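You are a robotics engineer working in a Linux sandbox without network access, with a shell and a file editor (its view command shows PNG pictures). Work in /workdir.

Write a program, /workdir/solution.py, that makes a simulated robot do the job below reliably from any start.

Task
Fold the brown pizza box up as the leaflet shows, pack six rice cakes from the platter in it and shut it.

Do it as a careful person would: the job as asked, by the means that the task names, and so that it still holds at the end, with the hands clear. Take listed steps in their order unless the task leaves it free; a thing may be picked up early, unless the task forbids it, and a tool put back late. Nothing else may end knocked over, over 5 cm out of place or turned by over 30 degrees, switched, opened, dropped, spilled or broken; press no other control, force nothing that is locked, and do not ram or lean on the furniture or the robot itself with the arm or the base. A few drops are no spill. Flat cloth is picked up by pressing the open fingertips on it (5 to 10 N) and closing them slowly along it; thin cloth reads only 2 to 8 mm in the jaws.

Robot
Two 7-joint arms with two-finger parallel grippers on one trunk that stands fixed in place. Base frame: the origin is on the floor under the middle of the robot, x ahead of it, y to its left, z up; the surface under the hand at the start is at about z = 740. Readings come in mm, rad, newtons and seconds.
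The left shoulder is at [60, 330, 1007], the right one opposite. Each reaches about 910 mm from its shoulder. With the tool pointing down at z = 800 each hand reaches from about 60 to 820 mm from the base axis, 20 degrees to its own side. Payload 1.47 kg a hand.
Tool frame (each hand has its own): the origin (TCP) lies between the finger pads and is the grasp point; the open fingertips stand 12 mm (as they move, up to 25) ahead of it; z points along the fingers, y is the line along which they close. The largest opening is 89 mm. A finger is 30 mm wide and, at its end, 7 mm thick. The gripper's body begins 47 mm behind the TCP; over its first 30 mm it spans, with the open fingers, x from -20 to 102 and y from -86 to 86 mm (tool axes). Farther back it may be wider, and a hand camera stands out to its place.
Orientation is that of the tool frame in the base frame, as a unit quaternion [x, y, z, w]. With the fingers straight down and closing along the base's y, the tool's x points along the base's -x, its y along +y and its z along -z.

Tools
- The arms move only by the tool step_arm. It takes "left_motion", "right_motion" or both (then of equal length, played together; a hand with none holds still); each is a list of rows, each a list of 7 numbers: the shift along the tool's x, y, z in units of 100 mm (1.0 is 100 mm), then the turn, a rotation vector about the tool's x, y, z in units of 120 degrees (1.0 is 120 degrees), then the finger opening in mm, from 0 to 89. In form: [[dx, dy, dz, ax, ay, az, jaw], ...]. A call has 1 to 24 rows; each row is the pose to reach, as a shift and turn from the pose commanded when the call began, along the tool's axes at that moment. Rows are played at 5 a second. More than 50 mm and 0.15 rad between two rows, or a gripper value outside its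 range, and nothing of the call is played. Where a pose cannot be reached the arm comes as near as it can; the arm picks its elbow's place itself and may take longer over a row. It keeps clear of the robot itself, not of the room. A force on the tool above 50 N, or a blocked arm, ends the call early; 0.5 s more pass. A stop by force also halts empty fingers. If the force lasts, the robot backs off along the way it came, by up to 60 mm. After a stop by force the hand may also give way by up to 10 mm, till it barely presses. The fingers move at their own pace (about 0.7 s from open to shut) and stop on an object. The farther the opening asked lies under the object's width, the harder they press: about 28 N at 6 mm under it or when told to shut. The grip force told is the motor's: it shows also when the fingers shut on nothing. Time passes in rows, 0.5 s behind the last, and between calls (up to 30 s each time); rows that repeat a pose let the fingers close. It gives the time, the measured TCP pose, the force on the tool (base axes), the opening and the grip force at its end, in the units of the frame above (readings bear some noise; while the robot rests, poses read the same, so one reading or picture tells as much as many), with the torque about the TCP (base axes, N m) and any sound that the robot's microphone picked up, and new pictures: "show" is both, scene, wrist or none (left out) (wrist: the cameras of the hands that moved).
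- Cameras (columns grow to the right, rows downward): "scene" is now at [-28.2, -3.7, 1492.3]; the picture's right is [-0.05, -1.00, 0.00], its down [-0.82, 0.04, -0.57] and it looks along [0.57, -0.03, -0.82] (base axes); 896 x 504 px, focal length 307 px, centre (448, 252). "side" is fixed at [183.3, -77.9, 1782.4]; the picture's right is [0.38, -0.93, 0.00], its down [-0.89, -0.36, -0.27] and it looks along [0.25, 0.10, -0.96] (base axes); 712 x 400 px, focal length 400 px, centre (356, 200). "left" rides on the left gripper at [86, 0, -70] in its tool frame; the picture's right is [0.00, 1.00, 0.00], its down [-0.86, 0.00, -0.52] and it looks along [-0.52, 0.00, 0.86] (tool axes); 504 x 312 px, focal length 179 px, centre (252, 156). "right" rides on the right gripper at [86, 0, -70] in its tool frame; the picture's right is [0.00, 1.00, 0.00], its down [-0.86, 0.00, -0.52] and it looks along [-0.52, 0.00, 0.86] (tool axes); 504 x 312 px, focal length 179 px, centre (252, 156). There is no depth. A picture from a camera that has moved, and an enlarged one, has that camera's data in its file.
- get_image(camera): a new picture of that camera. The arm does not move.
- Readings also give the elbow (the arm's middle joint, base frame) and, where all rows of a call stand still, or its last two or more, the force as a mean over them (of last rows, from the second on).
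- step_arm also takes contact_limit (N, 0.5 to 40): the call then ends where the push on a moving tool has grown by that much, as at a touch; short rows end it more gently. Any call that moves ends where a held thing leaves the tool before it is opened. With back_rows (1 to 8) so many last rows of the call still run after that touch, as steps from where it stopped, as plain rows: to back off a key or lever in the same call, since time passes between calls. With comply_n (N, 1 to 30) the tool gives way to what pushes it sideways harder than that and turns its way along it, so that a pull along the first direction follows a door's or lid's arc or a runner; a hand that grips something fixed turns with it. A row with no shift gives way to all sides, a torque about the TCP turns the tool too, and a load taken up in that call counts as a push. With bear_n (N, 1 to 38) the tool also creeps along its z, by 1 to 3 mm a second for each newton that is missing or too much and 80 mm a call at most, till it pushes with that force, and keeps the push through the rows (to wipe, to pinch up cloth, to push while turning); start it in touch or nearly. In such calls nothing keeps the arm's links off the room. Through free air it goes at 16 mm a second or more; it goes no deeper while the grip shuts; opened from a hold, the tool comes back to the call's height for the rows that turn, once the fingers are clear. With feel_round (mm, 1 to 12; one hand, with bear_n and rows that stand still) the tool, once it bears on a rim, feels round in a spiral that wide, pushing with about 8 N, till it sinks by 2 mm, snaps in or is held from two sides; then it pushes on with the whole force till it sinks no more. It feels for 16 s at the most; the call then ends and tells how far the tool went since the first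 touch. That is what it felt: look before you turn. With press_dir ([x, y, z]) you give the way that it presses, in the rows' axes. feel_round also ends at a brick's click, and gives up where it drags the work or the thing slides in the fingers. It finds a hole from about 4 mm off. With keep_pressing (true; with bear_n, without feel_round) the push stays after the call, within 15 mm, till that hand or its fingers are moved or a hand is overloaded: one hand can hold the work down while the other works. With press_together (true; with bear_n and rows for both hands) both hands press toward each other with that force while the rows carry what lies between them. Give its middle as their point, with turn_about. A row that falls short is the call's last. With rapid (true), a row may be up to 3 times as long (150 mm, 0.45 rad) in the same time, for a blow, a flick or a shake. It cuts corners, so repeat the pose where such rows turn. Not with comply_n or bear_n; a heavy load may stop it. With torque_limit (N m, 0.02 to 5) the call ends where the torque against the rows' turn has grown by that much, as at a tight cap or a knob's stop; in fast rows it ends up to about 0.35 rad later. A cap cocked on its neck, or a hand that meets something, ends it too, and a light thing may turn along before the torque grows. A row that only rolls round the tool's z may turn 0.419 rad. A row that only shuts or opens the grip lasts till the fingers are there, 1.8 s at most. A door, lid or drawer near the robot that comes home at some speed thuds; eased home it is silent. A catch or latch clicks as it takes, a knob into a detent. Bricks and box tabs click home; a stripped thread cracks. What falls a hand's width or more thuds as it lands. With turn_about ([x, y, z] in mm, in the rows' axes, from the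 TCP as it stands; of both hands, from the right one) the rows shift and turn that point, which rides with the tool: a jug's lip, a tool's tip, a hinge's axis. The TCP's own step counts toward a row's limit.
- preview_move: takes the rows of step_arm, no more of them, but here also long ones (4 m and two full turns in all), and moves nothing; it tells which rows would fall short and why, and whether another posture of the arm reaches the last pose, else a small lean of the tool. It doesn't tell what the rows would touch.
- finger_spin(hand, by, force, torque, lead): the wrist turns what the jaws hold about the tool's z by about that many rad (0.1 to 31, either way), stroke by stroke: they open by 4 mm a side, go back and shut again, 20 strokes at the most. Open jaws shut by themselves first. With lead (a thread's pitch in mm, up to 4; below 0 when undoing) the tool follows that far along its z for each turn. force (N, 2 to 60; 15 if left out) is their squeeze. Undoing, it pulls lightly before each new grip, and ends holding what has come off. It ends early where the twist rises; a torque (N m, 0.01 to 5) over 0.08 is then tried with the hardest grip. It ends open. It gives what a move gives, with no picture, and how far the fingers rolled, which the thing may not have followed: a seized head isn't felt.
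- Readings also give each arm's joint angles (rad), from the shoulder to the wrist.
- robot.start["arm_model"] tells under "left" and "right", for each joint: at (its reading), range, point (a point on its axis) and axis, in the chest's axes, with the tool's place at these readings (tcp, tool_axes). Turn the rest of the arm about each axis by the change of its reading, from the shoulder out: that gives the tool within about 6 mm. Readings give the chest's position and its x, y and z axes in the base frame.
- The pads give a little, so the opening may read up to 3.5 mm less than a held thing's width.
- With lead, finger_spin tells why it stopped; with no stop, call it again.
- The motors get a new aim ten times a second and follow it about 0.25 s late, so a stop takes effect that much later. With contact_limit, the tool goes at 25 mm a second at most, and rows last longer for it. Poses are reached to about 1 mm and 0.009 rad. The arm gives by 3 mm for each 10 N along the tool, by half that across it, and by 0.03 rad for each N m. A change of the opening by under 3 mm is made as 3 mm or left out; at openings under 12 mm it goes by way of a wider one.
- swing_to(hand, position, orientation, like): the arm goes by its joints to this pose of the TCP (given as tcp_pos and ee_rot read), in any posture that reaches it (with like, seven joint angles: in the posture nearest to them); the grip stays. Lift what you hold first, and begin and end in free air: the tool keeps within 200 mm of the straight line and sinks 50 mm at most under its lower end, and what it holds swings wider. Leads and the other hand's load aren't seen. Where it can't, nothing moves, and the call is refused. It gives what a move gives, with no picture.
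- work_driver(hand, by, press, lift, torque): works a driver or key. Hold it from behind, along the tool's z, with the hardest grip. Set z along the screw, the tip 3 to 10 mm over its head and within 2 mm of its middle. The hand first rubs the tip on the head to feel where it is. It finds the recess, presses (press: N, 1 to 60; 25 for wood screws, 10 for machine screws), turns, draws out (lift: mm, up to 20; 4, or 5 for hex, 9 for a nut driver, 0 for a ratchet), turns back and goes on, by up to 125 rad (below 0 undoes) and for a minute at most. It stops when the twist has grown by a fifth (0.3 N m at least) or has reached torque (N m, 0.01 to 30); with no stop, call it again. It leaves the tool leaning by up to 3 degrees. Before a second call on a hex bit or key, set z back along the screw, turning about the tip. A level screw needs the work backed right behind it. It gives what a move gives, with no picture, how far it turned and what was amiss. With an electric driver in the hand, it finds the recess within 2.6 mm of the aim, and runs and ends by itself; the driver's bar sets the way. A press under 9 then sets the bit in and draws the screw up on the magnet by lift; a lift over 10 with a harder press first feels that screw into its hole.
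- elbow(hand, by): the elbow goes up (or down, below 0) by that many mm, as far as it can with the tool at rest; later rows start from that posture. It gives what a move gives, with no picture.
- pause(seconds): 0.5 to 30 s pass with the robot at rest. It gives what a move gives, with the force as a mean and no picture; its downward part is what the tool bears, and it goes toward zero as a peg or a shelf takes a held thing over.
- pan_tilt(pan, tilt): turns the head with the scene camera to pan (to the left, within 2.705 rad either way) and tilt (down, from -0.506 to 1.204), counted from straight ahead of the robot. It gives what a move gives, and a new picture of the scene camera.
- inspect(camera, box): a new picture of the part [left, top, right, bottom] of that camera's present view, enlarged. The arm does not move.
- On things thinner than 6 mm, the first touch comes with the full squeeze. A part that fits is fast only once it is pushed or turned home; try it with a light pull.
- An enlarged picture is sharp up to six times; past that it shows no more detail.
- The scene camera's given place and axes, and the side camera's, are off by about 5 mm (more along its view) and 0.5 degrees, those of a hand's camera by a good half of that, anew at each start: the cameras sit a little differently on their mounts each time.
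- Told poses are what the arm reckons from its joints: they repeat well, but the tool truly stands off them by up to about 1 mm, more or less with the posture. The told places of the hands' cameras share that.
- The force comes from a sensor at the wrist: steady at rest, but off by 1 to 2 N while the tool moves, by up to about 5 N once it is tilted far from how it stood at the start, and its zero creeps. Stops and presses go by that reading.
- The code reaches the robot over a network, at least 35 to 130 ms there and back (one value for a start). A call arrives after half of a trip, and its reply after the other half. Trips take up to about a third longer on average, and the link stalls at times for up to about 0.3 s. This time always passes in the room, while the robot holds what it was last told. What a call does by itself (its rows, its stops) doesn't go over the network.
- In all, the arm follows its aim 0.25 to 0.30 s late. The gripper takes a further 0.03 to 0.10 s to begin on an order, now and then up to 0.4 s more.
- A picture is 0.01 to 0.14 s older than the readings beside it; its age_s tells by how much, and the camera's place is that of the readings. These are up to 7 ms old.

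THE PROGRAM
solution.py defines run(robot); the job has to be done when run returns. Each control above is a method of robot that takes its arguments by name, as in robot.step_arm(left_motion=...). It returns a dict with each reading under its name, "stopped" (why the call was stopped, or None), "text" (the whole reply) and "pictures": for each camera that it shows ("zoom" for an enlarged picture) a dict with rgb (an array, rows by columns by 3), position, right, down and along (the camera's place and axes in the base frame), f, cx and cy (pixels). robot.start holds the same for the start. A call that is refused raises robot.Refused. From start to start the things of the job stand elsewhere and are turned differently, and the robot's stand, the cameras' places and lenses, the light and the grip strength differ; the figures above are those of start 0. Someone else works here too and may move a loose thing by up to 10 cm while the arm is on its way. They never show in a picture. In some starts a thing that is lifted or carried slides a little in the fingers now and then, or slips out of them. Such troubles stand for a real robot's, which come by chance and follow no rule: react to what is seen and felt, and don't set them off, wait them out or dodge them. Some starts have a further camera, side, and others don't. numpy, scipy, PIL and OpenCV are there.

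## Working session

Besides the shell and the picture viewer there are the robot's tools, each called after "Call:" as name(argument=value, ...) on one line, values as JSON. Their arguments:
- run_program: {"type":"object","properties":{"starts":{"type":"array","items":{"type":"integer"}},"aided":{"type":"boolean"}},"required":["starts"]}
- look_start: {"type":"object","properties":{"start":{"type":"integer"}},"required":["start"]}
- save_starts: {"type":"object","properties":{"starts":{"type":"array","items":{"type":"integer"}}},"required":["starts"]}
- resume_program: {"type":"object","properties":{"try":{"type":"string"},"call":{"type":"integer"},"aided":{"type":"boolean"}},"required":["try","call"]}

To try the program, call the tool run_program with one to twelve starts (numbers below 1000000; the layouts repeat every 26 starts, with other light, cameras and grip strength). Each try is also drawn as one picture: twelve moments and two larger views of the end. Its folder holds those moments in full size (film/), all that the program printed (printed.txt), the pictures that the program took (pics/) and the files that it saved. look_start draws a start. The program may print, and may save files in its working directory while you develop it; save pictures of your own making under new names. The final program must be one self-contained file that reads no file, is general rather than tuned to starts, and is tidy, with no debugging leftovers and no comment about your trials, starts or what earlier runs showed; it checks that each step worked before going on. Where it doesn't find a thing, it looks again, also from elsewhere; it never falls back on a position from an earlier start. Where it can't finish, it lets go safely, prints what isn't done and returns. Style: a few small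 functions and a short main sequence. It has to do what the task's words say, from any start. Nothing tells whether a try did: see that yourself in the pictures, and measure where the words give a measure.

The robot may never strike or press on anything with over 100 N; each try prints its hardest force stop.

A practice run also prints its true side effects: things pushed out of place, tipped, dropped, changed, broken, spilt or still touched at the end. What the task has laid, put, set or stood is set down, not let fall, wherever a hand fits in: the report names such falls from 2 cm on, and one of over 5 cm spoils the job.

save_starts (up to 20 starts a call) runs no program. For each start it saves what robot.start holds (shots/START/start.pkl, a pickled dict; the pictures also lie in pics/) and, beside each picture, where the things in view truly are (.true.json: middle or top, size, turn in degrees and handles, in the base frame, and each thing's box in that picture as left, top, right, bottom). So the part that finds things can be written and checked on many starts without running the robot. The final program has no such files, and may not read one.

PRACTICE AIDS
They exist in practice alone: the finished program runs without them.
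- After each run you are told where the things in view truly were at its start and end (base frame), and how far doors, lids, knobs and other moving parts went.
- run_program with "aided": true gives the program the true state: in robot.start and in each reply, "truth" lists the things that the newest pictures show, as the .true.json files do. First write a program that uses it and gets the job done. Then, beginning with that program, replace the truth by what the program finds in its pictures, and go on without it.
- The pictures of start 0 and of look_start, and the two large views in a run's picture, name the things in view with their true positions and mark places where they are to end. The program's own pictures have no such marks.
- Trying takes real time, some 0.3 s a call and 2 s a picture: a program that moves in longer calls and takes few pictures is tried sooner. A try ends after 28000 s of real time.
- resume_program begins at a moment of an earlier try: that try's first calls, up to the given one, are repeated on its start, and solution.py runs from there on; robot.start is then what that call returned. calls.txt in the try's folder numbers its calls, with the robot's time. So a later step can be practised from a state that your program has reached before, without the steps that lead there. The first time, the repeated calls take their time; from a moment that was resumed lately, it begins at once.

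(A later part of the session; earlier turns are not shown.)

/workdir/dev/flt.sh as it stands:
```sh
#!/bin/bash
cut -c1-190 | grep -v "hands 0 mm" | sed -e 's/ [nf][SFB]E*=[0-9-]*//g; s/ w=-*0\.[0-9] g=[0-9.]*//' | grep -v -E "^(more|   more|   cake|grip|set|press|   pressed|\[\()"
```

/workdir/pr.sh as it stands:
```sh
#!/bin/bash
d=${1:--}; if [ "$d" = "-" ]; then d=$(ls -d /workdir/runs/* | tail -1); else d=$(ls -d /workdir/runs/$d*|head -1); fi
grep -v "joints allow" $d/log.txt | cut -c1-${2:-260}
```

```bash
cd /workdir; cat dev/sim.py dev/loc.py
```

```text
"""Local stand-in for the robot: my own rough model, for debugging motions."""
import math, numpy as np, mujoco, pickle, cv2
from scipy.spatial.transform import Rotation as Ro
from scipy.spatial import ConvexHull
def mir(p): return [(-a,b) for a,b in p]
def sym(p): return p+mir(p)[::-1]
WING=[(82,147.5),(90.5,149.7),(98.5,155.5),(107.5,165.7),(116,179),(124,192),(124,289),(82,305)]
FE=[(89.5,-88),(134,-88),(134,-127),(124,-147),(89.5,-147)]
BE=[(89.5,88),(134,88),(134,124),(124,144),(89.5,144)]
SW=[(86.5,-88),(136.5,-88),(136.5,88),(86.5,88)]
# name: parent, pivot, axis, outline, crease length, long name
PAN={'box':(None,(0,0),None,sym([(86.5,-91.5),(86.5,91.5)]),0,''),
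'nS':('box',(-86.5,0),(0,1,0),mir(SW),176,'left side'),'fS':('box',(86.5,0),(0,-1,0),SW,176,'right side'),
'nFE':('nS',(-112,-88),(-1,0,0),mir(FE),44.5,'left front ear'),'fFE':('fS',(112,-88),(-1,0,0),FE,44.5,'right front ear'),
'nBE':('nS',(-112,88),(1,0,0),mir(BE),44.5,'left back ear'),'fBE':('fS',(112,88),(1,0,0),BE,44.5,'right back ear'),
'FW':('box',(0,-91.5),(-1,0,0),sym([(87,-91.5),(87,-141.5)]),174,'front wall'),
'WT':('FW',(0,-141.5),(-1,0,0),sym([(83,-141.5),(83,-148.5)]),166,'wall top'),
'IW':('WT',(0,-148.5),(-1,0,0),sym([(83,-148.5),(81,-195.5)]),166,'inner wall'),
'BW':('box',(0,91.5),(1,0,0),sym([(86.5,91.5),(86.5,141.5)]),173,'back wall'),
'LID':('BW',(0,141.5),(1,0,0),sym([(82,141.5),(82,314)]),164,'lid'),
'nW':('LID',(-82,226),(0,1,0),mir(WING),158,'left lid wing'),'fW':('LID',(82,226),(0,-1,0),WING,158,'right lid wing'),
'FL':('LID',(0,314),(1,0,0),sym([(77,314),(65.5,354)]),154,'lid flap')}
def tip(w): return np.interp(w,[0,15,30,45,60,75,89],[24.2,24.9,24.8,23.4,20.7,17,12.1])
def width(q): return 2*(6.7+57.55*math.cos(.8543+q))
def f(a): return ' '.join(f'{x:.6g}' for x in np.ravel(a))
def boxv(x,y,z): return [(a,b,c) for a in x for b in y for c in z]
class Refused(Exception): pass
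class Kin:
    def __init__(s,m,z0=1007):
        s.q0=np.array(m['at']); s.lim=np.array(m['range']); s.pt=np.array(m['point'])+[0,0,z0]; s.ax=np.array(m['axis']); s.ax/=np.linalg.norm(s.ax,axis=1)[:,None]
        s.tcp=np.array(m['tcp'])+[0,0,z0]; s.R=Ro.from_matrix(np.array(m['tool_axes']).T).as_matrix()
    def fk(s,q):
        R=np.eye(3); t=np.zeros(3); P=[];A=[]
        for p,a,d in zip(s.pt,s.ax,q-s.q0):
            P.append(R@p+t); A.append(R@a); r=cv2.Rodrigues(a*d)[0]; t=t+R@(p-r@p); R=R@r
        return R@s.tcp+t,R@s.R,np.array(P),np.array(A)
    def ik(s,q,p,R,n=40,pref=None):
        q=q.copy()
        for i in range(n):
            p1,R1,P,A=s.fk(q); e=np.r_[(p-p1)/300,cv2.Rodrigues(R@R1.T)[0].ravel()]
            if np.abs(e).max()<3e-4 and (pref is None or i>0): break
            J=np.vstack([np.cross(A,p1-P).T/300,A.T]); Ji=J.T@np.linalg.inv(J@J.T+1e-3*np.eye(6)); d=Ji@e
            if pref is not None and i<n/2: d+=(np.eye(7)-Ji@J)@((pref-q)*[0,0,1,0,1,0,0])*0.2
            q=np.clip(q+d*min(1,.3/max(1e-9,np.abs(d).max())),s.lim[:,0]+.03,s.lim[:,1]-.03)
        return q,np.linalg.norm(e[:3])*300,np.degrees(np.linalg.norm(e[3:]))
def segdist(a,b,c,d):
    t=np.linspace(0,1,12)[:,None]; return np.linalg.norm((a+(b-a)*t)[:,None]-(c+(d-c)*t)[None],axis=2).min()
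class Robot:
    Refused=Refused
    def __init__(s,start=0,mu=.5,mut=.48,My=.21,wt=1.,back=.47,seed=0,cake_kg=.05,verbose=True,pictures=False,shift=(0,0,0),spring=.05,ear=1.6,grip=16,hard=.25,iwmax=172,latch=1):
        import json
        st=pickle.load(open(f'/workdir/shots/{start}/start.pkl','rb')); B,PL=json.load(open('/workdir/dev/layouts.json'))[str(start)]
        s.edge=PL[0]-200; s.st=st; s.rng=np.random.default_rng(seed); s.verbose=verbose; s.pictures=pictures; s.back=back; s.PL=PL; s.grip=grip
        meshes={}; s.draw=[]
        def geom(name,v,col,extra='',collide=True):
            v=np.array(v,float)/1000; meshes[name]=v; s.draw.append((name,v,col))
            return f'<geom name="{name}" type="mesh" mesh="{name}" {extra}/>'
        def bgeom(name,x,y,z,col,extra=''):
            c=np.array([np.mean(x),np.mean(y),np.mean(z)])/1000; h=np.abs([np.diff(x),np.diff(y),np.diff(z)]).ravel()/2000
            s.draw.append((name,np.array(boxv(x,y,z))/1000,col)); return f'<geom name="{name}" type="box" pos="{f(c)}" size="{f(h)}" {extra}/>'
        def panel(n):
            par,piv,ax,out,L,_=PAN[n]; o=np.array(out)-piv
            ex=f'density="245" friction="{mu} .005 .0001"'; col=(170,135,90)
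            if n=='box': g=bgeom('box',(-86.5,86.5),(-81.7,91.5),(-1.5,1.5),col,ex)+bgeom('box1',(-86.5,86.5),(-91.5,-87),(-1.5,1.5),col,ex)+''.join(bgeom(f'box{i+2}',x,(-87,-81.7),(-1.5,1.5),col,ex) for i,x in enumerate([(-86.5,-65),(-29,29),(65,86.5)]))
            elif len(o)==4 and len(set(o[:,0]))==2: g=bgeom(n,(o[:,0].min(),o[:,0].max()),(o[:,1].min(),o[:,1].max()),(-1.5,1.5),col,ex)
            else: g=geom(n,[(a,b,c) for a,b in o for c in(-1.5,1.5)],col,ex)
            if n=='IW': g+=bgeom('tab0',(-62,-32),(-50.3,-47),(-1.5,1.5),col,ex)+bgeom('tab1',(32,62),(-50.3,-47),(-1.5,1.5),col,ex)
            kids=''.join(panel(k) for k in PAN if PAN[k][0]==n)
            if par is None: return f'<body name="box" pos="{(B[0]+shift[0])/1000} {(B[1]+shift[1])/1000} .7415" euler="0 0 {shift[2]}"><freejoint name="box"/>{g}{kids}</body>'
            pos=(np.array(piv)-PAN[par][1])/1000
            return f'<body name="{n}" pos="{f(pos)} 0"><joint name="{n}" axis="{f(ax)}" damping="{L*1.5e-5}" armature="{L*3e-7}" range="-90 {98 if n=="WT" else iwmax if n=="IW" else 172}" solreflimit=".004 1" solimplimit=".97 .995 .0005"/>{g}{kids}</body>'
        def hand(h):
            ex=f'contype="2" conaffinity="1" mass="0" friction="{mu} .005 .0001"'; k=(45,45,48); t=''
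            def bar(name,p,w,th):
                p=np.array(p,float); n=np.array([-p[1],p[0]])/np.linalg.norm(p)*th
                return geom(name,[(x,*(q+k*n)) for x in(-w,w) for q in(p*0,p) for k in(-1,1)],k,ex)
            ine='<inertial pos="0 0 0" mass=".02" diaginertia="1e-5 1e-5 1e-5"/>'; lim='solimplimit=".95 .99 .001" solreflimit=".005 1"'
            for i,sg in enumerate((-1,1)):
                v=lambda y,z: f'0 {sg*y/1000} {z/1000}'; ax=f'axis="{sg} 0 0"'
                t+=f'<body name="{h}d{i}" pos="{v(33.2,-85)}" gravcomp="1">{ine}<joint name="{h}f{i}" {ax} range="-.5 51" armature=".005" damping=".25" {lim}/>'+bar(f'{h}k{i}',(sg*38,-3.8),9,7)+f'<body name="{h}u{i}" pos="{v(31.5,-3.8)}" gravcomp="1">{ine}<joint {ax} range="-90 0" armature=".001" damping=".003" {lim}/>'+bar(f'{h}o{i}',(sg*6.3,47.1),9,7)+f'<site name="{h}q{i}" pos="{v(6.3,47.1)}"/></body></body>'
                t+=f'<body name="{h}s{i}" pos="{v(15.2,-78.6)}" gravcomp="1">{ine}<joint {ax} range="-17 51" armature=".001" stiffness="{spring}" springref="150" damping=".003"/>'+bar(f'{h}l{i}',(sg*37.8,43.4),15,6)+f'<body name="{h}f{i}" pos="{v(37.8,43.4)}" gravcomp="1">{ine}<joint name="{h}w{i}" {ax} range="-52 63" armature=".001" {lim}/><site name="{h}r{i}" pos="{v(18,-6.5)}"/>'+bgeom(f'{h}p{i}',(-15,15),(-sg*8.5,-sg*1.5),(8,44.4),k,ex.replace('contype="2" conaffinity="1"','contype="6" conaffinity="5"'))+bgeom(f'{h}t{i}',(-15,15),(-sg*6.5,-sg*1.5),(41,46.4),k,ex)+bgeom(f'{h}c{i}',(-8.5,8.5),(-sg*5.5,sg*4.5),(0,39),k,ex)+bar(f'{h}e{i}',(sg*22,-8),8,6)+'</body></body>'
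            t+=bgeom(f'{h}palm',(-22,22),(-40,40),(-100,-55),(200,200,205),ex)+bgeom(f'{h}body',(-38,38),(-48,48),(-250,-85),(225,225,228),ex)+bgeom(f'{h}cam',(72,102),(-22,22),(-95,-58),k,ex)+bgeom(f'{h}stalk',(20,90),(-10,10),(-115,-90),k,ex)+bgeom(f'{h}bb',(-55,-35),(-15,15),(-100,-72),k,ex)
            return f'<body name="{h}" gravcomp="1"><joint type="free" name="{h}"/><inertial pos="0 0 0" mass="2" diaginertia=".02 .02 .02"/>{t}</body>'
        w=bgeom('table',(s.edge,s.edge+700),(B[1]-640,B[1]+570),(720,740),(200,200,190),f'friction="{mut} .005 .0001" priority="1"')
        w+=f'<body name="platter" pos="{PL[0]/1000} {PL[1]/1000} .74"><freejoint/>'+bgeom('pl',(-117,117),(-75,75),(0,4),(120,120,125),'density="2500"')+''.join(bgeom(f'pl{i}',x,y,(4,12),(120,120,125),'mass="0"') for i,(x,y) in enumerate([((-117,117),(73,75)),((-117,117),(-75,-73)),((115,117),(-75,75)),((-117,-115),(-75,75))]))+'</body>'
        for i in range(6): w+=f'<body name="cake{i}" pos="{(PL[0]+75*(i//2-1))/1000} {(PL[1]+37*(i%2*2-1))/1000} .758" euler="0 0 {-90+s.rng.uniform(-4,4)}"><freejoint/>'+bgeom(f'cake{i}',(-22,22),(-20,20),(-14,14),(240,236,225),f'mass="{cake_kg}" friction=".6 .005 .0001"')+bgeom(f'st{i}',(-10,10),(-10,10),(14,14.2),(120,30,35),'contype="0" conaffinity="0" mass="0"')+'</body>'
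        w+=panel('box')+hand('left')+hand('right')
        xml=f'''<mujoco><option timestep=".001" cone="elliptic" impratio="5" integrator="implicitfast"><flag multiccd="enable"/></option><default><geom solref=".004 1" solimp=".97 .995 .0005" friction=".4 .005 .0001"/></default>
        <asset>{''.join(f'<mesh name="{n}" vertex="{f(v)}"/>' for n,v in meshes.items())}</asset><worldbody>{w}</worldbody>
        <contact><exclude body1="FW" body2="IW"/></contact>
        <equality>{''.join(f'<joint joint1="{h}f0" joint2="{h}f1" solref=".004 1"/>' for h in('left','right'))}<connect name="latch" site1="a" site2="b" active="false" solref=".005 1"/><connect name="latch2" site1="c" site2="d" active="false" solref=".005 1"/>{''.join(f'<connect site1="{h}q{i}" site2="{h}r{i}" solimp=".95 .99 .001" solref=".004 1"/>' for h in('left','right') for i in(0,1))}</equality></mujoco>'''
        xml=xml.replace('<joint name="IW"','<site name="a" pos="0 -.05 0"/><joint name="IW"').replace('<freejoint name="box"/>','<freejoint name="box"/><site name="b" pos="0 -.0845 0"/><site name="d" pos="0 -.081 .05"/>').replace('<joint name="LID"','<site name="c" pos="0 .1725 0"/><joint name="LID"')
        s.m=m=mujoco.MjModel.from_xml_string(xml); s.d=d=mujoco.MjData(m)
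        s.J=[n for n in PAN if n!='box']; s.jid=[m.joint(n).id for n in s.J]; s.qa=m.jnt_qposadr[s.jid]; s.My=np.array([My*PAN[n][4]/176*(wt if n=='WT' else ear if n.endswith('E') else 1) for n in s.J]); s.hard=hard; s.latch=latch; s.rest=np.zeros(len(s.J)); s.el=np.full(len(s.J),np.radians(14))
        s.H={}; s.rev=np.array([.2 if n in("BW","LID") else .13 for n in s.J])
        for h in('left','right'):
            j=m.joint(h); a=j.qposadr[0]; v=j.dofadr[0]; p=np.array(st[h+'_tcp_pos']); R=Ro.from_quat(st[h+'_ee_rot'])
            d.qpos[a:a+3]=p/1000; d.qpos[a+3:a+7]=np.roll(R.as_quat(),1); m.dof_damping[v:v+3]=200; m.dof_damping[v+3:v+6]=2.5
            fa=[m.joint(f'{h}f{i}').qposadr[0] for i in(0,1)]; pass
            s.H[h]=dict(a=a,v=v,b=m.body(h).id,cmd=(p,R),aim=[p/1000,np.roll(R.as_quat(),1)],lag=[p/1000,np.roll(R.as_quat(),1)],jaw=88.7,ja=88.7,fa=fa,fv=[m.joint(f'{h}f{i}').dofadr[0] for i in(0,1)],fb=[m.body(f'{h}f{i}').id for i in(0,1)],kin=Kin(st['arm_model'][h]),q=np.array(st[h+'_joint angles']),g=0)
        s.faces=[]
        for n,v,col in s.draw:
            hl=ConvexHull(v); eq=np.unique(np.round(hl.equations,5)+0.,axis=0)
            for e in eq:
                pts=v[np.abs(v@e[:3]+e[3])<2e-5]
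                if len(pts)<3: continue
                c=pts.mean(0); x=pts[0]-c; y=np.cross(e[:3],x); s.faces.append((m.geom(n).bodyid[0],pts[np.argsort(np.arctan2((pts-c)@y,(pts-c)@x))]*1000,e[:3],col))
        s.film=[]; s.said=set(); s.maxF=0; s.sound=''; s.hist=[]; s.near=1e9
        s.run(.1); s.d.time=0; s.start=s.reply(show=['scene','left','right']); s.start['arm_model']=st['arm_model']
    def say(s,key,t):
        if s.verbose and (key,int(s.d.time/3)) not in s.said: s.said.add((key,int(s.d.time/3))); print(f'  [sim {s.d.time:.1f}]',t)
    def run(s,T):
        m,d=s.m,s.d; r=np.zeros(3)
        for _ in range(int(round(T/.005))):
            for h,H in s.H.items():
                a=H['a']; L=H['lag']; L[0]=L[0]+(H['aim'][0]-L[0])*.045; q=H['aim'][1]; q=q*np.sign(q@L[1]); q=L[1]+(q-L[1])*.045; L[1]=q/np.sqrt(q@q)
                mujoco.mju_subQuat(r,L[1],d.qpos[a+3:a+7]); v=H['v']
                d.qfrc_applied[v:v+3]=2500*(L[0]-d.qpos[a:a+3]); d.qfrc_applied[v+3:v+6]=33*r
                w=width(d.qpos[H['fa'][0]]); H['ja']+=min(.65,max(-.65,H['jaw']-H['ja']))
                g=max(-s.grip,min(s.grip,(H['ja']-w-(3 if H['jaw']<1 else 0))*6)); H['g']=-g; d.qfrc_applied[H['fv']]=-g*.055-.11
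            th=d.qpos[s.qa]; y=.14; fw=.55*(th-y); near=(th>y)&(fw>s.rest-.075*th)
            s.rest=np.where((th>y+s.rest)&(fw>s.rest),fw,s.rest); s.rest=np.where(near&(.635*(th-y)>s.rest),s.rest+(.635*(th-y)-s.rest)*.005/4,s.rest)
            s.rest=np.where(s.rest>0,np.minimum(s.rest,np.maximum(0,th+y)),np.minimum(s.rest,.55*(th+y))); s.rest=np.where((s.rest<0)&(th-y>s.rest),np.minimum(0,th-y),s.rest)
            m.qpos_spring[s.qa]=s.rest; r_=np.abs(s.rest); top=y+r_/.57; m.jnt_stiffness[s.jid]=s.My*(1+s.hard*(top-y)/1.43)/(top-r_)
            mujoco.mj_step(m,d,5)
            for e,a,b in((2,'a','b'),(3,'c','d')):
                if not d.eq_active[e] and np.linalg.norm(d.site(a).xpos-d.site(b).xpos)<(.0035 if e==3 else .0011*s.latch): d.eq_active[e]=1; s.sound='click'
    def pose(s,h): a=s.H[h]['a']; return s.d.qpos[a:a+3]*1000,Ro.from_quat(np.roll(s.d.qpos[a+3:a+7],-1))
    def force(s,h): v=s.H[h]['v']; return s.d.qfrc_constraint[v:v+3].copy()
    def curl(s,h): return [round(np.degrees(s.d.joint(f'{h}w{i}').qpos[0]+s.d.qpos[s.m.jnt_qposadr[s.m.body(f'{h}s{i}').jntadr[0]]])) for i in(0,1)]
    def angles(s): return {n:np.degrees(s.d.qpos[a]) for n,a in zip(s.J,s.qa)}
    def truth(s):
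        out=[]
        def body(n,name):
            b=s.d.body(n); R=b.xmat.reshape(3,3); return dict(name=name,centre=np.round(b.xpos*1000,1).tolist(),yaw=round(np.degrees(np.arctan2(R[1,0],R[0,0])),1),tilt=round(np.degrees(np.arccos(min(1,R[2,2])))))
        out.append(body('box','brown pizza box')); p=body('platter','platter'); p['yaw']-=90; out.append(p); out+=[body(f'cake{i}','rice cake') for i in range(6)]
        return out+[dict(name='brown pizza box '+PAN[n][5],now=a) for n,a in s.angles().items()]
    def cam(s,n):
        if n in s.H:
            p,R=s.pose(n); return dict(position=p+R.apply([86,0,-70]),right=R.apply([0,1,0]),down=R.apply([-.856,0,-.517]),along=R.apply([-.517,0,.856]),f=179,cx=252,cy=156,size=(504,312))
        c={k:v for k,v in s.st['pictures'][n].items() if k!='rgb'}; c['size']=s.st['pictures'][n]['rgb'].shape[1::-1]; return c
    def render(s,c,lines=True):
        W,H=c['size']; img=np.full((H,W,3),70,np.uint8); zb=np.zeros((H,W),np.float32); M=np.array([c['right'],c['down'],c['along']])
        for b,pts,n,col in s.faces:
            R=s.d.xmat[b].reshape(3,3); P=(pts@R.T+s.d.xpos[b]*1000-c['position'])@M.T; nw=R@n; nc=M@nw; k=nc@P[0]
            if k>=0 or P[:,2].max()<16: continue
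            if P[:,2].min()<15:
                Q=[]
                for a,e in zip(P,np.roll(P,-1,0)):
                    if a[2]>=15: Q.append(a)
                    if (a[2]>=15)!=(e[2]>=15): Q.append(a+(e-a)*(15-a[2])/(e[2]-a[2]))
                P=np.array(Q)
            uv=P[:,:2]/P[:,2:]*c['f']+[c['cx'],c['cy']]-.5; lo=np.maximum(0,np.floor(uv.min(0))).astype(int); hi=np.minimum([W,H],np.ceil(uv.max(0))+1).astype(int)
            if (hi<=lo).any(): continue
            mk=np.zeros((hi-lo)[::-1],np.uint8); poly=np.round((uv-lo)*16).astype(np.int32); cv2.fillConvexPoly(mk,poly,1,8,4)
            if lines: cv2.polylines(mk,[poly],True,2,1,8,4)
            iz=(nc[0]*(np.arange(lo[0],hi[0])+.5-c['cx'])[None]/c['f']+nc[1]*(np.arange(lo[1],hi[1])+.5-c['cy'])[:,None]/c['f']+nc[2])/k
            iz=np.clip(iz,1/P[:,2].max(),1/P[:,2].min()); sl=np.s_[lo[1]:hi[1],lo[0]:hi[0]]; ok=(mk>0)&(iz>zb[sl]); zb[sl][ok]=iz[ok]
            cc=np.array(col)*(.72+.28*(nw@[-.35,.25,.9])); img[sl][ok]=cc; img[sl][ok&(mk==2)]=cc*.55
        return img
    def view(s,az=200,el=30,dist=900,at=None,size=(440,330),f=800):
        at=s.d.body('box').xpos*1000+[0,0,60] if at is None else np.array(at); a,e=np.radians([az,el]); al=-np.array([np.cos(a)*np.cos(e),np.sin(a)*np.cos(e),np.sin(e)]); r=np.cross(al,[0,0,1]); r/=np.linalg.norm(r)
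        return s.render(dict(position=at-al*dist,right=r,down=np.cross(al,r),along=al,f=f,cx=size[0]/2,cy=size[1]/2,size=size))
    def reply(s,stopped=None,show=()):
        r=dict(stopped=stopped,text=f'sound: {s.sound}' if s.sound else '',time_s=round(s.d.time,1),pictures={},truth=s.truth()); s.sound=''
        for h,H in s.H.items():
            p,R=s.pose(h); r.update({h+'_tcp_pos':p.round(1).tolist(),h+'_ee_rot':R.as_quat().tolist(),h+'_wrist_force':s.force(h).round(1).tolist(),h+'_gripper_width':round(width(s.d.qpos[H['fa'][0]]),1),h+'_grip_force':round(max(0,H['g']),1),h+'_joint angles':H['q'].round(3).tolist()})
        for n in show:
            c=s.cam(n); c['rgb']=s.render(c,False) if s.pictures else np.zeros(c['size'][::-1]+(3,),np.uint8); r['pictures'][n]=c
        return r
    def check(s):
        m,d=s.m,s.d; fr=np.zeros(6)
        for i,c in enumerate(d.contact):
            a,b=sorted([m.geom(c.geom1).name,m.geom(c.geom2).name],key=lambda n:not n.startswith(('left','right')))
            if a.startswith(('left','right')) and not (b[:4]==a[:4]):
                part=a.replace('left','').replace('right','')
                if part not in('p0','p1','c0','c1','t0','t1') or b.startswith('pl') or (b=='table' and part[0]!='t'):
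                    mujoco.mj_contactForce(m,d,i,fr)
                    if fr[0]>.3: s.say((a,b),f'{a} touches {b} {fr[0]:.1f} N')
        for h in s.H:
            if max(s.curl(h))>10: s.say('curl'+h,f'{h} fingers curl {s.curl(h)}')
        gs={h:[g for g in range(m.ngeom) if m.geom(g).name.startswith(h)] for h in s.H}
        if np.linalg.norm(s.pose('left')[0]-s.pose('right')[0])<260:
            dm=min((mujoco.mj_geomDistance(m,d,a,b,.03,None),a,b) for a in gs['left'] for b in gs['right']); s.near=min(s.near,dm[0]*1000)
            if dm[0]<.02: s.say('hh',f'hands {dm[0]*1000:.0f} mm apart: {m.geom(dm[1]).name} {m.geom(dm[2]).name}')
        L,R=[H['kin'].fk(H['q'])[2][[3,4,6]] for H in s.H.values()]
        dd=min(segdist(L[i],L[i+1],R[j],R[j+1]) for i in(0,1) for j in(0,1))
        if dd<125: s.say('aa',f'arm axes {dd:.0f} mm apart')
    def aim(s,h,p,R): s.H[h]['aim']=[p/1000,np.roll(R.as_quat(),1)]
    def step_arm(s,left_motion=None,right_motion=None,show='none',contact_limit=None,rapid=False,**kw):
        M={h:np.array(v,float) for h,v in(('left',left_motion),('right',right_motion)) if v is not None}; n=len(next(iter(M.values()))); k=3 if rapid else 1
        if not 1<=n<=24 or any(len(v)!=n for v in M.values()): raise Refused('rows')
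        P={}
        for h,v in M.items():
            p0,R0=s.H[h]['cmd']; P[h]=[(p0,R0)]+[(p0+R0.apply(r[:3]*100),R0*Ro.from_rotvec(r[3:6]*np.radians(120))) for r in v]
            if v[:,6].min()<0 or v[:,6].max()>89: raise Refused('jaw')
            for (a,A),(b,Bq) in zip(P[h],P[h][1:]):
                rv=(A.inv()*Bq).as_rotvec()
                if np.linalg.norm(a-b)>50.01*k or np.linalg.norm(rv)>.1501*k: raise Refused(f'row too long {np.linalg.norm(a-b):.0f} {np.linalg.norm(rv):.3f}')
        s.run(.06); F0={h:s.force(h) for h in M}; stop=None
        for i in range(n):
            T=.2
            for h in M:
                H=s.H[h]; H['q'],ep,er=H['kin'].ik(H['q'],P[h][i+1][0],P[h][i+1][1].as_matrix(),pref=np.zeros(7))
                if ep>1 or er>.5: s.say('ik'+h,f'{h} UNREACHABLE by {ep:.0f} mm {er:.0f} deg at {P[h][i+1][0].round()} q={H["q"].round(2)}')
                d=np.linalg.norm(P[h][i+1][0]-P[h][i][0])
                if contact_limit: T=max(T,d/25)
                if d<1e-6 and (P[h][i+1][1]*P[h][i][1].inv()).magnitude()<1e-6 and M[h][i,6]!=H['jaw']: T=max(T,abs(M[h][i,6]-H['jaw'])/130+.15)
                H['jaw']=M[h][i,6]
            K=int(round(T/.04)); rv={h:(P[h][i][1].inv()*P[h][i+1][1]).as_rotvec() for h in M}
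            for j in range(1,K+1):
                for h in M: s.aim(h,P[h][i][0]+(P[h][i+1][0]-P[h][i][0])*j/K,P[h][i][1]*Ro.from_rotvec(rv[h]*j/K))
                s.run(.04)
                for h in s.H:
                    F=s.force(h); s.maxF=max(s.maxF,np.linalg.norm(F))
                    if np.linalg.norm(F)>50: stop=f'force on {h}'
                    if contact_limit and h in M and np.linalg.norm(F-F0[h])>contact_limit: stop='contact'
                if stop: break
            s.check(); s.hist.append((s.d.time,s.d.qpos.copy(),s.m.body_pos.copy()))
            if stop: break
        for h in M:
            s.H[h]['cmd']=s.pose(h) if stop else P[h][-1]; s.H[h]['cmd']=(s.H[h]['cmd'][0].copy(),s.H[h]['cmd'][1]); s.aim(h,*s.H[h]['cmd'])
        s.run(.5); s.hist.append((s.d.time,s.d.qpos.copy(),s.m.body_pos.copy()))
        return s.reply(stop,{'none':[],'scene':['scene'],'wrist':list(M),'both':['scene',*M]}[show])
    def swing_to(s,hand,position,orientation,like=None):
        H=s.H[hand]; p=np.array(position,float); R=Ro.from_quat(orientation); best=[]
        for q7 in(None,-2.5,0,2.5):
            q=np.array(like if like is not None else H['q'],float); q0=q.copy(); q[6]=q[6] if q7 is None else q7
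            q,ep,er=H['kin'].ik(q,p,R.as_matrix(),200)
            if ep<1 and er<.5: best.append((np.linalg.norm(q-q0),q))
        if not best: raise Refused('unreachable')
        q1=min(best,key=lambda b:b[0])[1]; K=int(max(25,np.abs(q1-H['q']).max()*25))
        for j in range(1,K+1):
            a,A,_,_=H['kin'].fk(H['q']+(q1-H['q'])*j/K); s.aim(hand,a,Ro.from_matrix(A)); s.run(.04)
        H['q']=q1; H['cmd']=(p,R); s.aim(hand,p,R); s.run(.5); return s.reply()
    def pause(s,seconds): s.run(seconds); return s.reply()
    def get_image(s,camera): s.run(.08); return s.reply(show=[camera])
    def inspect(s,camera,box):
        c=s.cam(camera); k=c['size'][0]/(box[2]-box[0]); c.update(f=c['f']*k,cx=(c['cx']-box[0])*k,cy=(c['cy']-box[1])*k,size=(c['size'][0],int((box[3]-box[1])*k)))
        c['rgb']=s.render(c,False) if s.pictures else np.zeros(c['size'][::-1]+(3,),np.uint8); r=s.reply(); r['pictures']['zoom']=c; return r
    def save(s): return (s.d.qpos.copy(),s.d.qvel.copy(),s.d.time,s.d.eq_active.copy(),s.rest.copy(),s.el.copy(),{h:{k:v for k,v in H.items() if k!='kin'} for h,H in s.H.items()})
    def load(s,S):
        s.d.qpos[:],s.d.qvel[:],s.d.time,s.d.eq_active[:len(S[3])],s.rest,s.el=S[:6]
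        for h in s.H: s.H[h].update(S[6][h])
        s.run(.05); s.start=s.reply()
    def sheet(s,t0=0,t1=1e9,n=12,cols=4,out='/workdir/my/s.png',**kw):
        from PIL import Image
        hs=[h for h in s.hist if t0<=h[0]<=t1]; keep=s.d.qpos.copy(); ims=[]
        for i in np.linspace(0,len(hs)-1,n).round().astype(int):
            t,q,bp=hs[i]; s.d.qpos[:]=q; s.m.body_pos[:]=bp; mujoco.mj_kinematics(s.m,s.d); im=s.view(**kw); cv2.putText(im,f'{t:.1f}',(4,16),0,.55,(255,255,0),2); ims.append(im)
        s.d.qpos[:]=keep; mujoco.mj_kinematics(s.m,s.d)
        Image.fromarray(np.vstack([np.hstack(ims[i:i+cols]) for i in range(0,n,cols)])).save(out)
import sys,time,pickle,os; sys.path.insert(0,'/workdir/dev')
from sim import Robot
def go(files,start=0,first=0,last=99,glob={},tag='',**kw):
    src=''.join(open(f'/workdir/dev/{f}.py').read() for f in files.split()); G=dict(LOCAL=True,RANGE=(first,last),**glob); exec(compile(src,'sol','exec'),G)
    r=Robot(start,**kw); os.makedirs('/tmp/ck',exist_ok=True)
    r.keep=lambda i,aim: pickle.dump((r.save(),{h:tuple(a) for h,a in aim.items()}),open(f'/tmp/ck/{start}_{i}{tag}.pkl','wb'))
    if first:
        S,aim=pickle.load(open(f'/tmp/ck/{start}_{first}{tag}.pkl','rb')); r.load(S); r.aims={h:G['Pose'](*a) for h,a in aim.items()}
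    try: G['run'](r)
    except Exception:
        import traceback; traceback.print_exc()
    print('END',round(r.d.time,1),G['fmt'](G['truth'](r.reply())),'maxF',round(r.maxF,1),'near',round(r.near)); r.G=G; return r
```

```bash
cd /workdir; ./pr.sh 024_start1 220 | tail -75; ls runs | tail -15
```

```text
   more t=195.2: x=447 y=117 yaw=8.0 IW=109 WT=71 FW=90 nFE=90 fFE=90 nS=88 fS=88 nBE=95
SOUND 197.1 ['heard: click, click']
more 28 -2 l t=197.1 e=[ 4.5 14.3  1.9] F=[-5.7 25.8 13.6] w=0.0 g=18.7 ['heard: click, click']
more 28 -2 r t=197.1 e=[  5.7 -16.9  -3.2] F=[  1.6 -22.   -0.5] w=0.0 g=18.6 ['heard: click, click']
   more t=197.1: x=446 y=114 yaw=9.0 IW=101 WT=80 FW=90 nFE=90 fFE=90 nS=89 fS=89 nBE=95
   == 9 roll_front t=204.1: x=443 y=116 yaw=7.0 WT=80 FW=90 IW=99 fFE=90 fBE=90 nFE=90 nBE=95
pinch r t=207.3 e=[ 0.1 -0.8 -0.6] F=[-0.4  0.3  0.1] w=9.8 g=22.9 
   pinch t=207.3: x=443 y=116 yaw=7.0 WT=80 IW=100 FW=90 nFE=90 fFE=90 fBE=90 nS=89 fS=89
open r t=211.2 e=[ 0.1 -1.  -1.1] F=[-0.3  0.4  0.3] w=25.7 g=0.1 
   == 10 place_tray t=212.4: x=443 y=-6 yaw=2.0 WT=80 IW=99 fFE=90 FW=90 nFE=90 fS=89
press right [-5.5 -3.2 23.7]
   raised t=224.7: x=444 y=-6 yaw=2.0 FL=2 BW=86 nS=89 fS=89 nBE=94 IW=99 fBE=90 FW=90
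   == 11 raise_lid t=228.9: x=444 y=-6 yaw=2.0 nS=89 fS=89 nBE=94 IW=99 fBE=90 FW=90 BW=28 WT=80
   forked t=236.0: x=444 y=-5 yaw=2.0 fW=88 nS=89 fS=89 FL=-2 nBE=94 IW=99 fBE=90 BW=30
forked l t=236.0 e=[ 0.   0.7 -1. ] F=[ 2.8 -0.3 -0.8] w=3.1 g=8.1 
   == 12 start_far_wing t=240.5: x=445 y=-5 yaw=2.0 nS=89 fS=89 nBE=94 IW=99 fBE=90 FW=90 BW=29 WT=80
press right [-6.5 -8.2 22.5]
   == 13 lay_lid t=247.8: x=443 y=-6 yaw=2.0 tilt=23 fW=43 BW=23 fBE=90 nBE=94 fS=89
   ready t=250.8: x=443 y=-6 yaw=2.0 tilt=23 fW=43 BW=23 fBE=89 nBE=94 fS=89
   held t=256.1: x=443 y=-6 yaw=2.0 tilt=23 fW=159 BW=23 fBE=89 nBE=94 fS=89
max l t=256.1 e=[2.2 1.9 1.9] F=[2.5 3.2 4.5] w=0.0 g=18.6 
   == 14 fold_far_wing t=259.3: x=443 y=-6 yaw=2.0 tilt=23 fW=88 BW=23 fBE=89 nBE=94 fS=89
   held t=268.3: x=447 y=-6 yaw=2.0 tilt=23 nW=162 fW=88 BW=23 fBE=89 nBE=94 fS=89
max l t=268.3 e=[-1.1  0.1 -0.5] F=[-3.2  2.1  4.4] w=0.0 g=19.0 
   == 15 fold_near_wing t=271.7: x=447 y=-6 yaw=2.0 tilt=23 fW=88 nW=90 BW=23 fBE=89 nBE=94 fS=89
   held t=287.5: x=447 y=-6 yaw=2.0 tilt=23 FL=172 fW=88 nW=90 BW=23 fBE=89 nBE=94 fS=89
max l t=287.5 e=[1.4 1.4 0.6] F=[-0.6  2.7  5.6] w=0.0 g=18.6 
   == 16 fold_flap t=290.4: x=447 y=-6 yaw=2.0 tilt=23 fW=88 nW=90 FL=103 BW=23 fBE=89 nBE=94 fS=89
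   before t=295.8: x=447 y=-6 yaw=3.0 FL=103 fW=88 LID=-2 nW=90 fFE=90 WT=80 FW=90
grip 41 r t=299.2 e=[ 0.6 -0.3 -0.7] F=[-0.2  0.2  0.6] w=42.9 g=4.1 
set r t=302.3 e=[ 0.1  0.  -1.3] F=[-0.2  0.3 -0.7] w=42.9 g=3.9 
   cake t=303.7: x=447 y=-6 yaw=3.0 nBE=94 nS=89 FL=103 BW=23 fBE=89 WT=80 nFE=90 IW=99
grip 41 r t=308.4 e=[-0.1  0.6  0.1] F=[ 0.1 -0.2  0.3] w=42.9 g=4.1 
set r t=311.4 e=[ 0.1 -0.1 -0.2] F=[-0.1 -0.1 -0.5] w=42.9 g=4.1 
   cake t=312.9: x=447 y=-6 yaw=3.0 nS=89 WT=80 nFE=90 FL=103 IW=99 FW=90 nBE=94 fFE=90
grip 40.5 r t=316.6 e=[-0.3 -0.3  0.5] F=[ 0.  -0.1  0.1] w=42.5 g=5.8 
set r t=319.9 e=[-0.   0.2 -0.5] F=[-0.3  0.1  0.4] w=42.5 g=5.8 
   cake t=321.4: x=447 y=-6 yaw=3.0 FL=103 nBE=94 fBE=89 BW=23 nS=89 fS=89 WT=80 IW=99
grip 40.5 r t=325.2 e=[ 0.1 -0.1  0.2] F=[-0.1  0.   0.6] w=42.5 g=5.1 
set r t=328.4 e=[1.  0.1 2.4] F=[-1.2 -1.1  6.4] w=42.9 g=5.4 
   cake t=330.3: x=447 y=-6 yaw=3.0 WT=80 IW=99 FL=103 FW=90 nFE=90 fFE=90 nS=89 fS=89
grip 40 r t=334.1 e=[-0.2 -0.1  0.8] F=[0.  0.2 0.2] w=42.5 g=6.0 
set r t=338.1 e=[0.8 0.1 0.2] F=[0.1 1.2 2.2] w=42.5 g=6.4 
   cake t=340.4: x=447 y=-6 yaw=3.0 fBE=89 fS=89 FL=103 BW=23 nBE=94 WT=80 fFE=90 IW=99
grip 41.5 r t=345.2 e=[-0.6 -0.7 -0.7] F=[-0.2  0.3  0.6] w=42.9 g=4.1 
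set r t=348.5 e=[-0.6 -0.4 -1.1] F=[-0.1  0.2 -0.3] w=42.9 g=3.5 
   cake t=350.0: x=447 y=-6 yaw=3.0 fS=89 WT=80 fFE=90 FL=103 IW=99 FW=90 fBE=89 nFE=90
[([396.0, 29.0, 757.0], -87.0), ([400.0, -40.0, 757.0], -87.0), ([446.0, 33.0, 757.0], -87.0), ([450.0, -37.0, 757.0], -87.0), ([495.0, 35.0, 757.0], -87.0), ([498.0, -35.0, 757.0], -87.0)]
   == 17 pack t=350.0: x=447 y=-6 yaw=3.0 fS=89 WT=80 fFE=90 FL=103 IW=99 FW=90 fBE=89 nFE=90
press right [-2.4 -0.9 14.1]
   up t=359.3: x=448 y=-6 yaw=3.0 WT=81 FL=103 FW=90 IW=98 fFE=90 nFE=90 LID=8 nW=90
up l t=359.3 e=[-0.1  0.5  0.3] F=[0.4 0.8 0.2] w=0.0 g=18.8 
   tuck t=361.8: x=448 y=-6 yaw=3.0 WT=81 FW=90 IW=98 FL=103 LID=39 fFE=90 nFE=90 nW=90
tuck l t=361.8 e=[0.4 0.8 0.9] F=[0.1 1.1 0.6] w=0.0 g=18.6 
   tuck t=363.9: x=448 y=-6 yaw=3.0 WT=81 FL=103 FW=90 IW=98 LID=69 fFE=90 nFE=90 nW=90
tuck l t=363.9 e=[0.1 0.2 0.8] F=[-0.1  0.6  0.6] w=0.0 g=18.8 
   tuck t=365.4: x=448 y=-6 yaw=3.0 WT=81 FL=117 FW=90 IW=98 LID=80 fFE=90 nFE=90 nW=90
tuck l t=365.4 e=[0.3 1.5 1.1] F=[-0.1  2.2  3.1] w=0.0 g=18.6 
home l t=368.3 e=[0.3 0.2 1. ] F=[0.4 0.2 1.8] w=0.0 g=19.0 
   home t=368.3: x=448 y=-6 yaw=3.0 WT=81 FL=103 IW=98 LID=90 FW=90 fFE=90 nFE=90 fW=88
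off l t=370.0 e=[0.4 0.2 0.3] F=[ 0.   0.4 -0.1] w=0.0 g=18.6 
   off t=370.0: x=448 y=-6 yaw=3.0 FL=103 WT=81 LID=80 IW=98 FW=90 fFE=90 nFE=90 nW=90
   later t=375.3: x=448 y=-6 yaw=3.0 FL=102 LID=51 fW=88 WT=81 FW=90 nW=90 fFE=90 IW=98
Traceback (most recent call last):
  File "solution.py", line 611, in run
    try: run_(robot)
         ~~~~^^^^^^^
  File "solution.py", line 629, in run_
    step(rig, box); peek(rig, box, cam, f'== {i} {step.__name__}')
    ~~~~^^^^^^^^^^
  File "solution.py", line 602, in shut
    if box.get('LID', 90) < 80: raise RuntimeError('lid open')
                                ^^^^^^^^^^^^^^^^^^^^^^^^^^^^^^
RuntimeError: lid open

023_start4
023_start5
023_start7
024_start0
024_start1
024_start11
024_start13
024_start16
024_start17
024_start2
024_start24
024_start25
024_start4
024_start6
024_start7
```

```bash
cd /workdir; for s in 0 2 4 6 11 13 16 17 24 25; do echo "--- $s"; ./pr.sh 024_start$s 200 | grep -E "^   more|^   tucked|SOUND|== 9|== 10" | sed -e 's/ [nf][SFB]E*=[0-9-]*//g; s/ x=[0-9]* y=[0-9-]*//; s/ t=[0-9.]*//' | tr '\n' '|' | sed 's/   / /g'; echo; done
```

```text
--- 0
 tucked: yaw=3.0 WT=99 IW=58 FW=90| more: yaw=4.0 WT=97 IW=60 FW=90| more: yaw=4.0 IW=73 WT=88 FW=90| more: yaw=6.0 IW=102 FW=89 WT=72| more: yaw=8.0 IW=108 FW=90 WT=72|SOUND 188.1 ['heard: click, click']| more: yaw=9.0 IW=100 FW=90 WT=81| == 9 roll_front: yaw=7.0 WT=81 FW=90 IW=98| == 10 place_tray: yaw=2.0 WT=82 IW=97 FW=90|
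--- 2
 tucked: yaw=3.0 WT=99 IW=58 FW=90| more: yaw=4.0 WT=98 IW=59 FW=90| more: yaw=5.0 IW=59 WT=97 FW=90| more: yaw=6.0 IW=62 WT=96 FW=90| more: yaw=6.0 IW=67 WT=93 FW=89| more: yaw=6.0 IW=69 WT=92 FW=89| more: yaw=6.0 IW=70 WT=92 FW=89| more: yaw=6.0 IW=91 WT=76 FW=90| more: yaw=6.0 IW=92 WT=77 FW=89| == 9 roll_front: yaw=4.0 IW=50 WT=57 FW=52|
--- 4
 tucked: yaw=2.0 WT=98 FW=90 IW=58| more: yaw=3.0 WT=97 FW=90 IW=59| more: yaw=4.0 WT=96 IW=62 FW=90| more: yaw=4.0 IW=79 WT=84 FW=90| more: yaw=5.0 IW=94 WT=76 FW=89| more: yaw=5.0 IW=95 WT=75 FW=89| more: yaw=5.0 IW=96 WT=75 FW=89| more: yaw=8.0 IW=109 FW=90 WT=71|SOUND 191.6 ['heard: click, click']| more: yaw=8.0 IW=101 FW=90 WT=80| == 9 roll_front: yaw=7.0 WT=80 FW=90 IW=99| == 10 place_tray: yaw=2.0 WT=80 IW=99 FW=90|
--- 6
 tucked: yaw=2.0 WT=98 IW=58 FW=90| more: yaw=3.0 WT=98 IW=59 FW=90| more: yaw=4.0 WT=97 IW=60 FW=90| more: yaw=5.0 IW=72 WT=88 FW=90| more: yaw=5.0 IW=93 WT=75 FW=90| more: yaw=5.0 IW=94 WT=76 FW=89| more: yaw=5.0 IW=94 WT=76 FW=89| more: yaw=8.0 IW=109 WT=71 FW=90|SOUND 202.9 ['heard: click, click']| more: yaw=9.0 IW=100 WT=80 FW=90| == 9 roll_front: yaw=7.0 WT=80 FW=90 IW=99| == 10 place_tray: yaw=2.0 WT=81 IW=98 FW=90|
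--- 11
 tucked: yaw=3.0 WT=98 IW=58 FW=90| more: yaw=4.0 WT=97 IW=60 FW=90| more: yaw=5.0 IW=70 WT=90 FW=90| more: yaw=7.0 IW=103 WT=71 FW=89| more: yaw=9.0 IW=106 WT=74 FW=90|SOUND 181.6 ['heard: click, click']| more: yaw=10.0 IW=100 WT=80 FW=90| == 9 roll_front: yaw=8.0 WT=80 FW=90 IW=98| == 10 place_tray: yaw=2.0 WT=82 IW=98 FW=90|
--- 13
 tucked: yaw=3.0 WT=98 IW=58 FW=90| more: yaw=4.0 WT=97 IW=59 FW=90| more: yaw=5.0 WT=94 IW=64 FW=90| more: yaw=6.0 IW=92 WT=76 FW=90| more: yaw=6.0 IW=105 WT=70 FW=90| more: yaw=6.0 IW=106 WT=70 FW=90| more: yaw=7.0 IW=109 WT=69 FW=90| more: yaw=9.0 IW=110 WT=70 FW=90| more: yaw=9.0 IW=109 WT=71 FW=90| == 9 roll_front: yaw=8.0 WT=74 IW=105 FW=90| == 10 place_tray: yaw=2.0 WT=75 IW=104 FW=90|SOUND 335.3 ['heard: click, click']|
--- 16
 tucked: yaw=3.0 WT=98 IW=58 FW=90| more: yaw=3.0 WT=97 IW=59 FW=90| more: yaw=5.0 IW=88 WT=78 FW=90| more: yaw=8.0 IW=109 WT=71 FW=90| more: yaw=9.0 IW=109 WT=71 FW=90|SOUND 189.2 ['heard: click, click']| more: yaw=10.0 IW=100 WT=80 FW=90| == 9 roll_front: yaw=8.0 WT=80 FW=90 IW=99| == 10 place_tray: yaw=2.0 WT=81 IW=98 FW=90|
--- 17
 tucked: yaw=3.0 WT=98 IW=58 FW=90| more: yaw=4.0 WT=98 IW=59 FW=90| more: yaw=5.0 IW=68 WT=91 FW=90| more: yaw=6.0 IW=98 WT=74 FW=89| more: yaw=9.0 IW=110 FW=90 WT=70|SOUND 188.9 ['heard: click, click']| more: yaw=9.0 IW=100 FW=90 WT=80| == 9 roll_front: yaw=8.0 WT=80 FW=90 IW=98| == 10 place_tray: yaw=2.0 WT=81 IW=98 FW=90|
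--- 24
 tucked: yaw=4.0 WT=98 FW=90 IW=58| more: yaw=5.0 WT=97 IW=60 FW=90| more: yaw=6.0 IW=87 WT=79 FW=90| more: yaw=9.0 IW=108 WT=72 FW=90| more: yaw=10.0 IW=108 WT=72 FW=90|SOUND 182.3 ['heard: click, click']| more: yaw=10.0 IW=100 WT=81 FW=90| == 9 roll_front: yaw=9.0 WT=81 FW=90 IW=98| == 10 place_tray: yaw=2.0 WT=82 IW=98 FW=90|
--- 25
 tucked: yaw=3.0 WT=99 IW=58 FW=90| more: yaw=4.0 WT=98 IW=59 FW=90| more: yaw=5.0 WT=97 IW=60 FW=90| more: yaw=5.0 IW=71 WT=89 FW=90| more: yaw=5.0 IW=88 WT=78 FW=90| more: yaw=5.0 IW=89 WT=78 FW=90| more: yaw=6.0 IW=89 WT=78 FW=90| more: yaw=9.0 IW=107 WT=73 FW=90|SOUND 195.7 ['heard: click, click']| more: yaw=9.0 IW=101 WT=80 FW=90| == 9 roll_front: yaw=8.0 WT=80 FW=90 IW=99| == 10 place_tray: yaw=2.0 WT=81 IW=98 FW=90|
```

```bash
cd /workdir; ls runs/024_start7; cat runs/024_start7/printed.txt | tail; ./pr.sh 024_start7 250 | tail -22; tail -12 runs/024_start7/calls.txt | cut -c1-200; echo; ./pr.sh 024_start0 250 | grep -A12 "before"
```

```text
calls.txt
film
film.png
log.txt
looks.jsonl
pics
printed.txt
solution.py
   held t=79.9: x=360 y=115 yaw=2.0 fS=147 fBE=-28 fFE=-28 nS=86 nFE=-13
max l t=79.9 e=[4.2 0.2 6.2] F=[ 3.5  2.4 11.1] w=0.0 g=21.8 
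   == 4 fold_far_wall t=84.9: x=361 y=115 yaw=2.0 fS=86 nS=86 fFE=-12 nFE=-13 fBE=-12
pinched l t=93.8 e=[0.1 0.  0.3] F=[-0.5 -0.4  0. ] w=9.9 g=0.2 
   ear t=95.8: x=361 y=115 yaw=2.0 fBE=90 fS=84 nS=86 fFE=-12 nFE=-13
SHORT/STOP ['left'] stopped in row 13 (right hand): the force on the tool passed its limit at 50 N (the readings are from after the stop); the commanded pose is now the measured one [array([10.8, 33.3,  2.2])] ['stops so far: 1, the hardest at 50 N']
run_(robot)
         ~~~~^^^^^^^
  File "solution.py", line 629, in run_
    step(rig, box); peek(rig, box, cam, f'== {i} {step.__name__}')
    ~~~~^^^^^^^^^^
  File "solution.py", line 361, in back_ears
    fold_ear(rig, box, 'left', s, 1)
    ~~~~~~~~^^^^^^^^^^^^^^^^^^^^^^^^
  File "solution.py", line 337, in fold_ear
    rig.move(step=26, **{hand: way + [spot(3, -24, 10)] * 4}); brief(rig, 'pinched', hand)
    ~~~~~~~~^^^^^^^^^^^^^^^^^^^^^^^^^^^^^^^^^^^^^^^^^^^^^^^^^
  File "solution.py", line 93, in move
    if stopped and ("passed its limit" in stopped or "force on" in stopped): raise RuntimeError(stopped)
                                                                             ^^^^^^^^^^^^^^^^^^^^^^^^^^^
RuntimeError: stopped in row 13 (right hand): the force on the tool passed its limit at 50 N (the readings are from after the stop); the commanded pose is now the measured one

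54 84.9 s step_arm
55 85.0 s get_image
56 85.2 s get_image
57 85.3 s get_image
58 88.7 s step_arm
59 93.8 s step_arm
60 95.8 s step_arm
61 96.0 s get_image
62 96.1 s get_image
63 96.2 s get_image
64 98.4 s step_arm
65 102.5 s step_arm

   before t=282.4: x=343 y=-5 yaw=2.0 FL=96 fW=84 nW=84 fFE=90 WT=82 FW=90
grip 41 r t=286.4 e=[-0.4  0.   0.6] F=[-0.4 -0.2  0.1] w=42.8 g=3.6 
set r t=289.9 e=[-0.1  0.1  0. ] F=[-0.1  0.  -0.1] w=42.8 g=3.8 
   cake t=291.3: x=343 y=-5 yaw=2.0 nBE=92 nS=89 FL=96 BW=23 fBE=89 WT=82 nFE=90 IW=97
SHORT/STOP ['right'] stopped in row 8 (right hand): the force on the tool passed its limit at 50 N (the readings are from after the stop); the commanded pose is now the measured one [array([ 1.3,  0.1, 15.5])] ['stops so far: 1, the hardest at 50 N']
Traceback (most recent call last):
  File "solution.py", line 611, in run
    try: run_(robot)
         ~~~~^^^^^^^
  File "solution.py", line 629, in run_
    step(rig, box); peek(rig, box, cam, f'== {i} {step.__name__}')
    ~~~~^^^^^^^^^^
  File "solution.py", line 561, in pack
```

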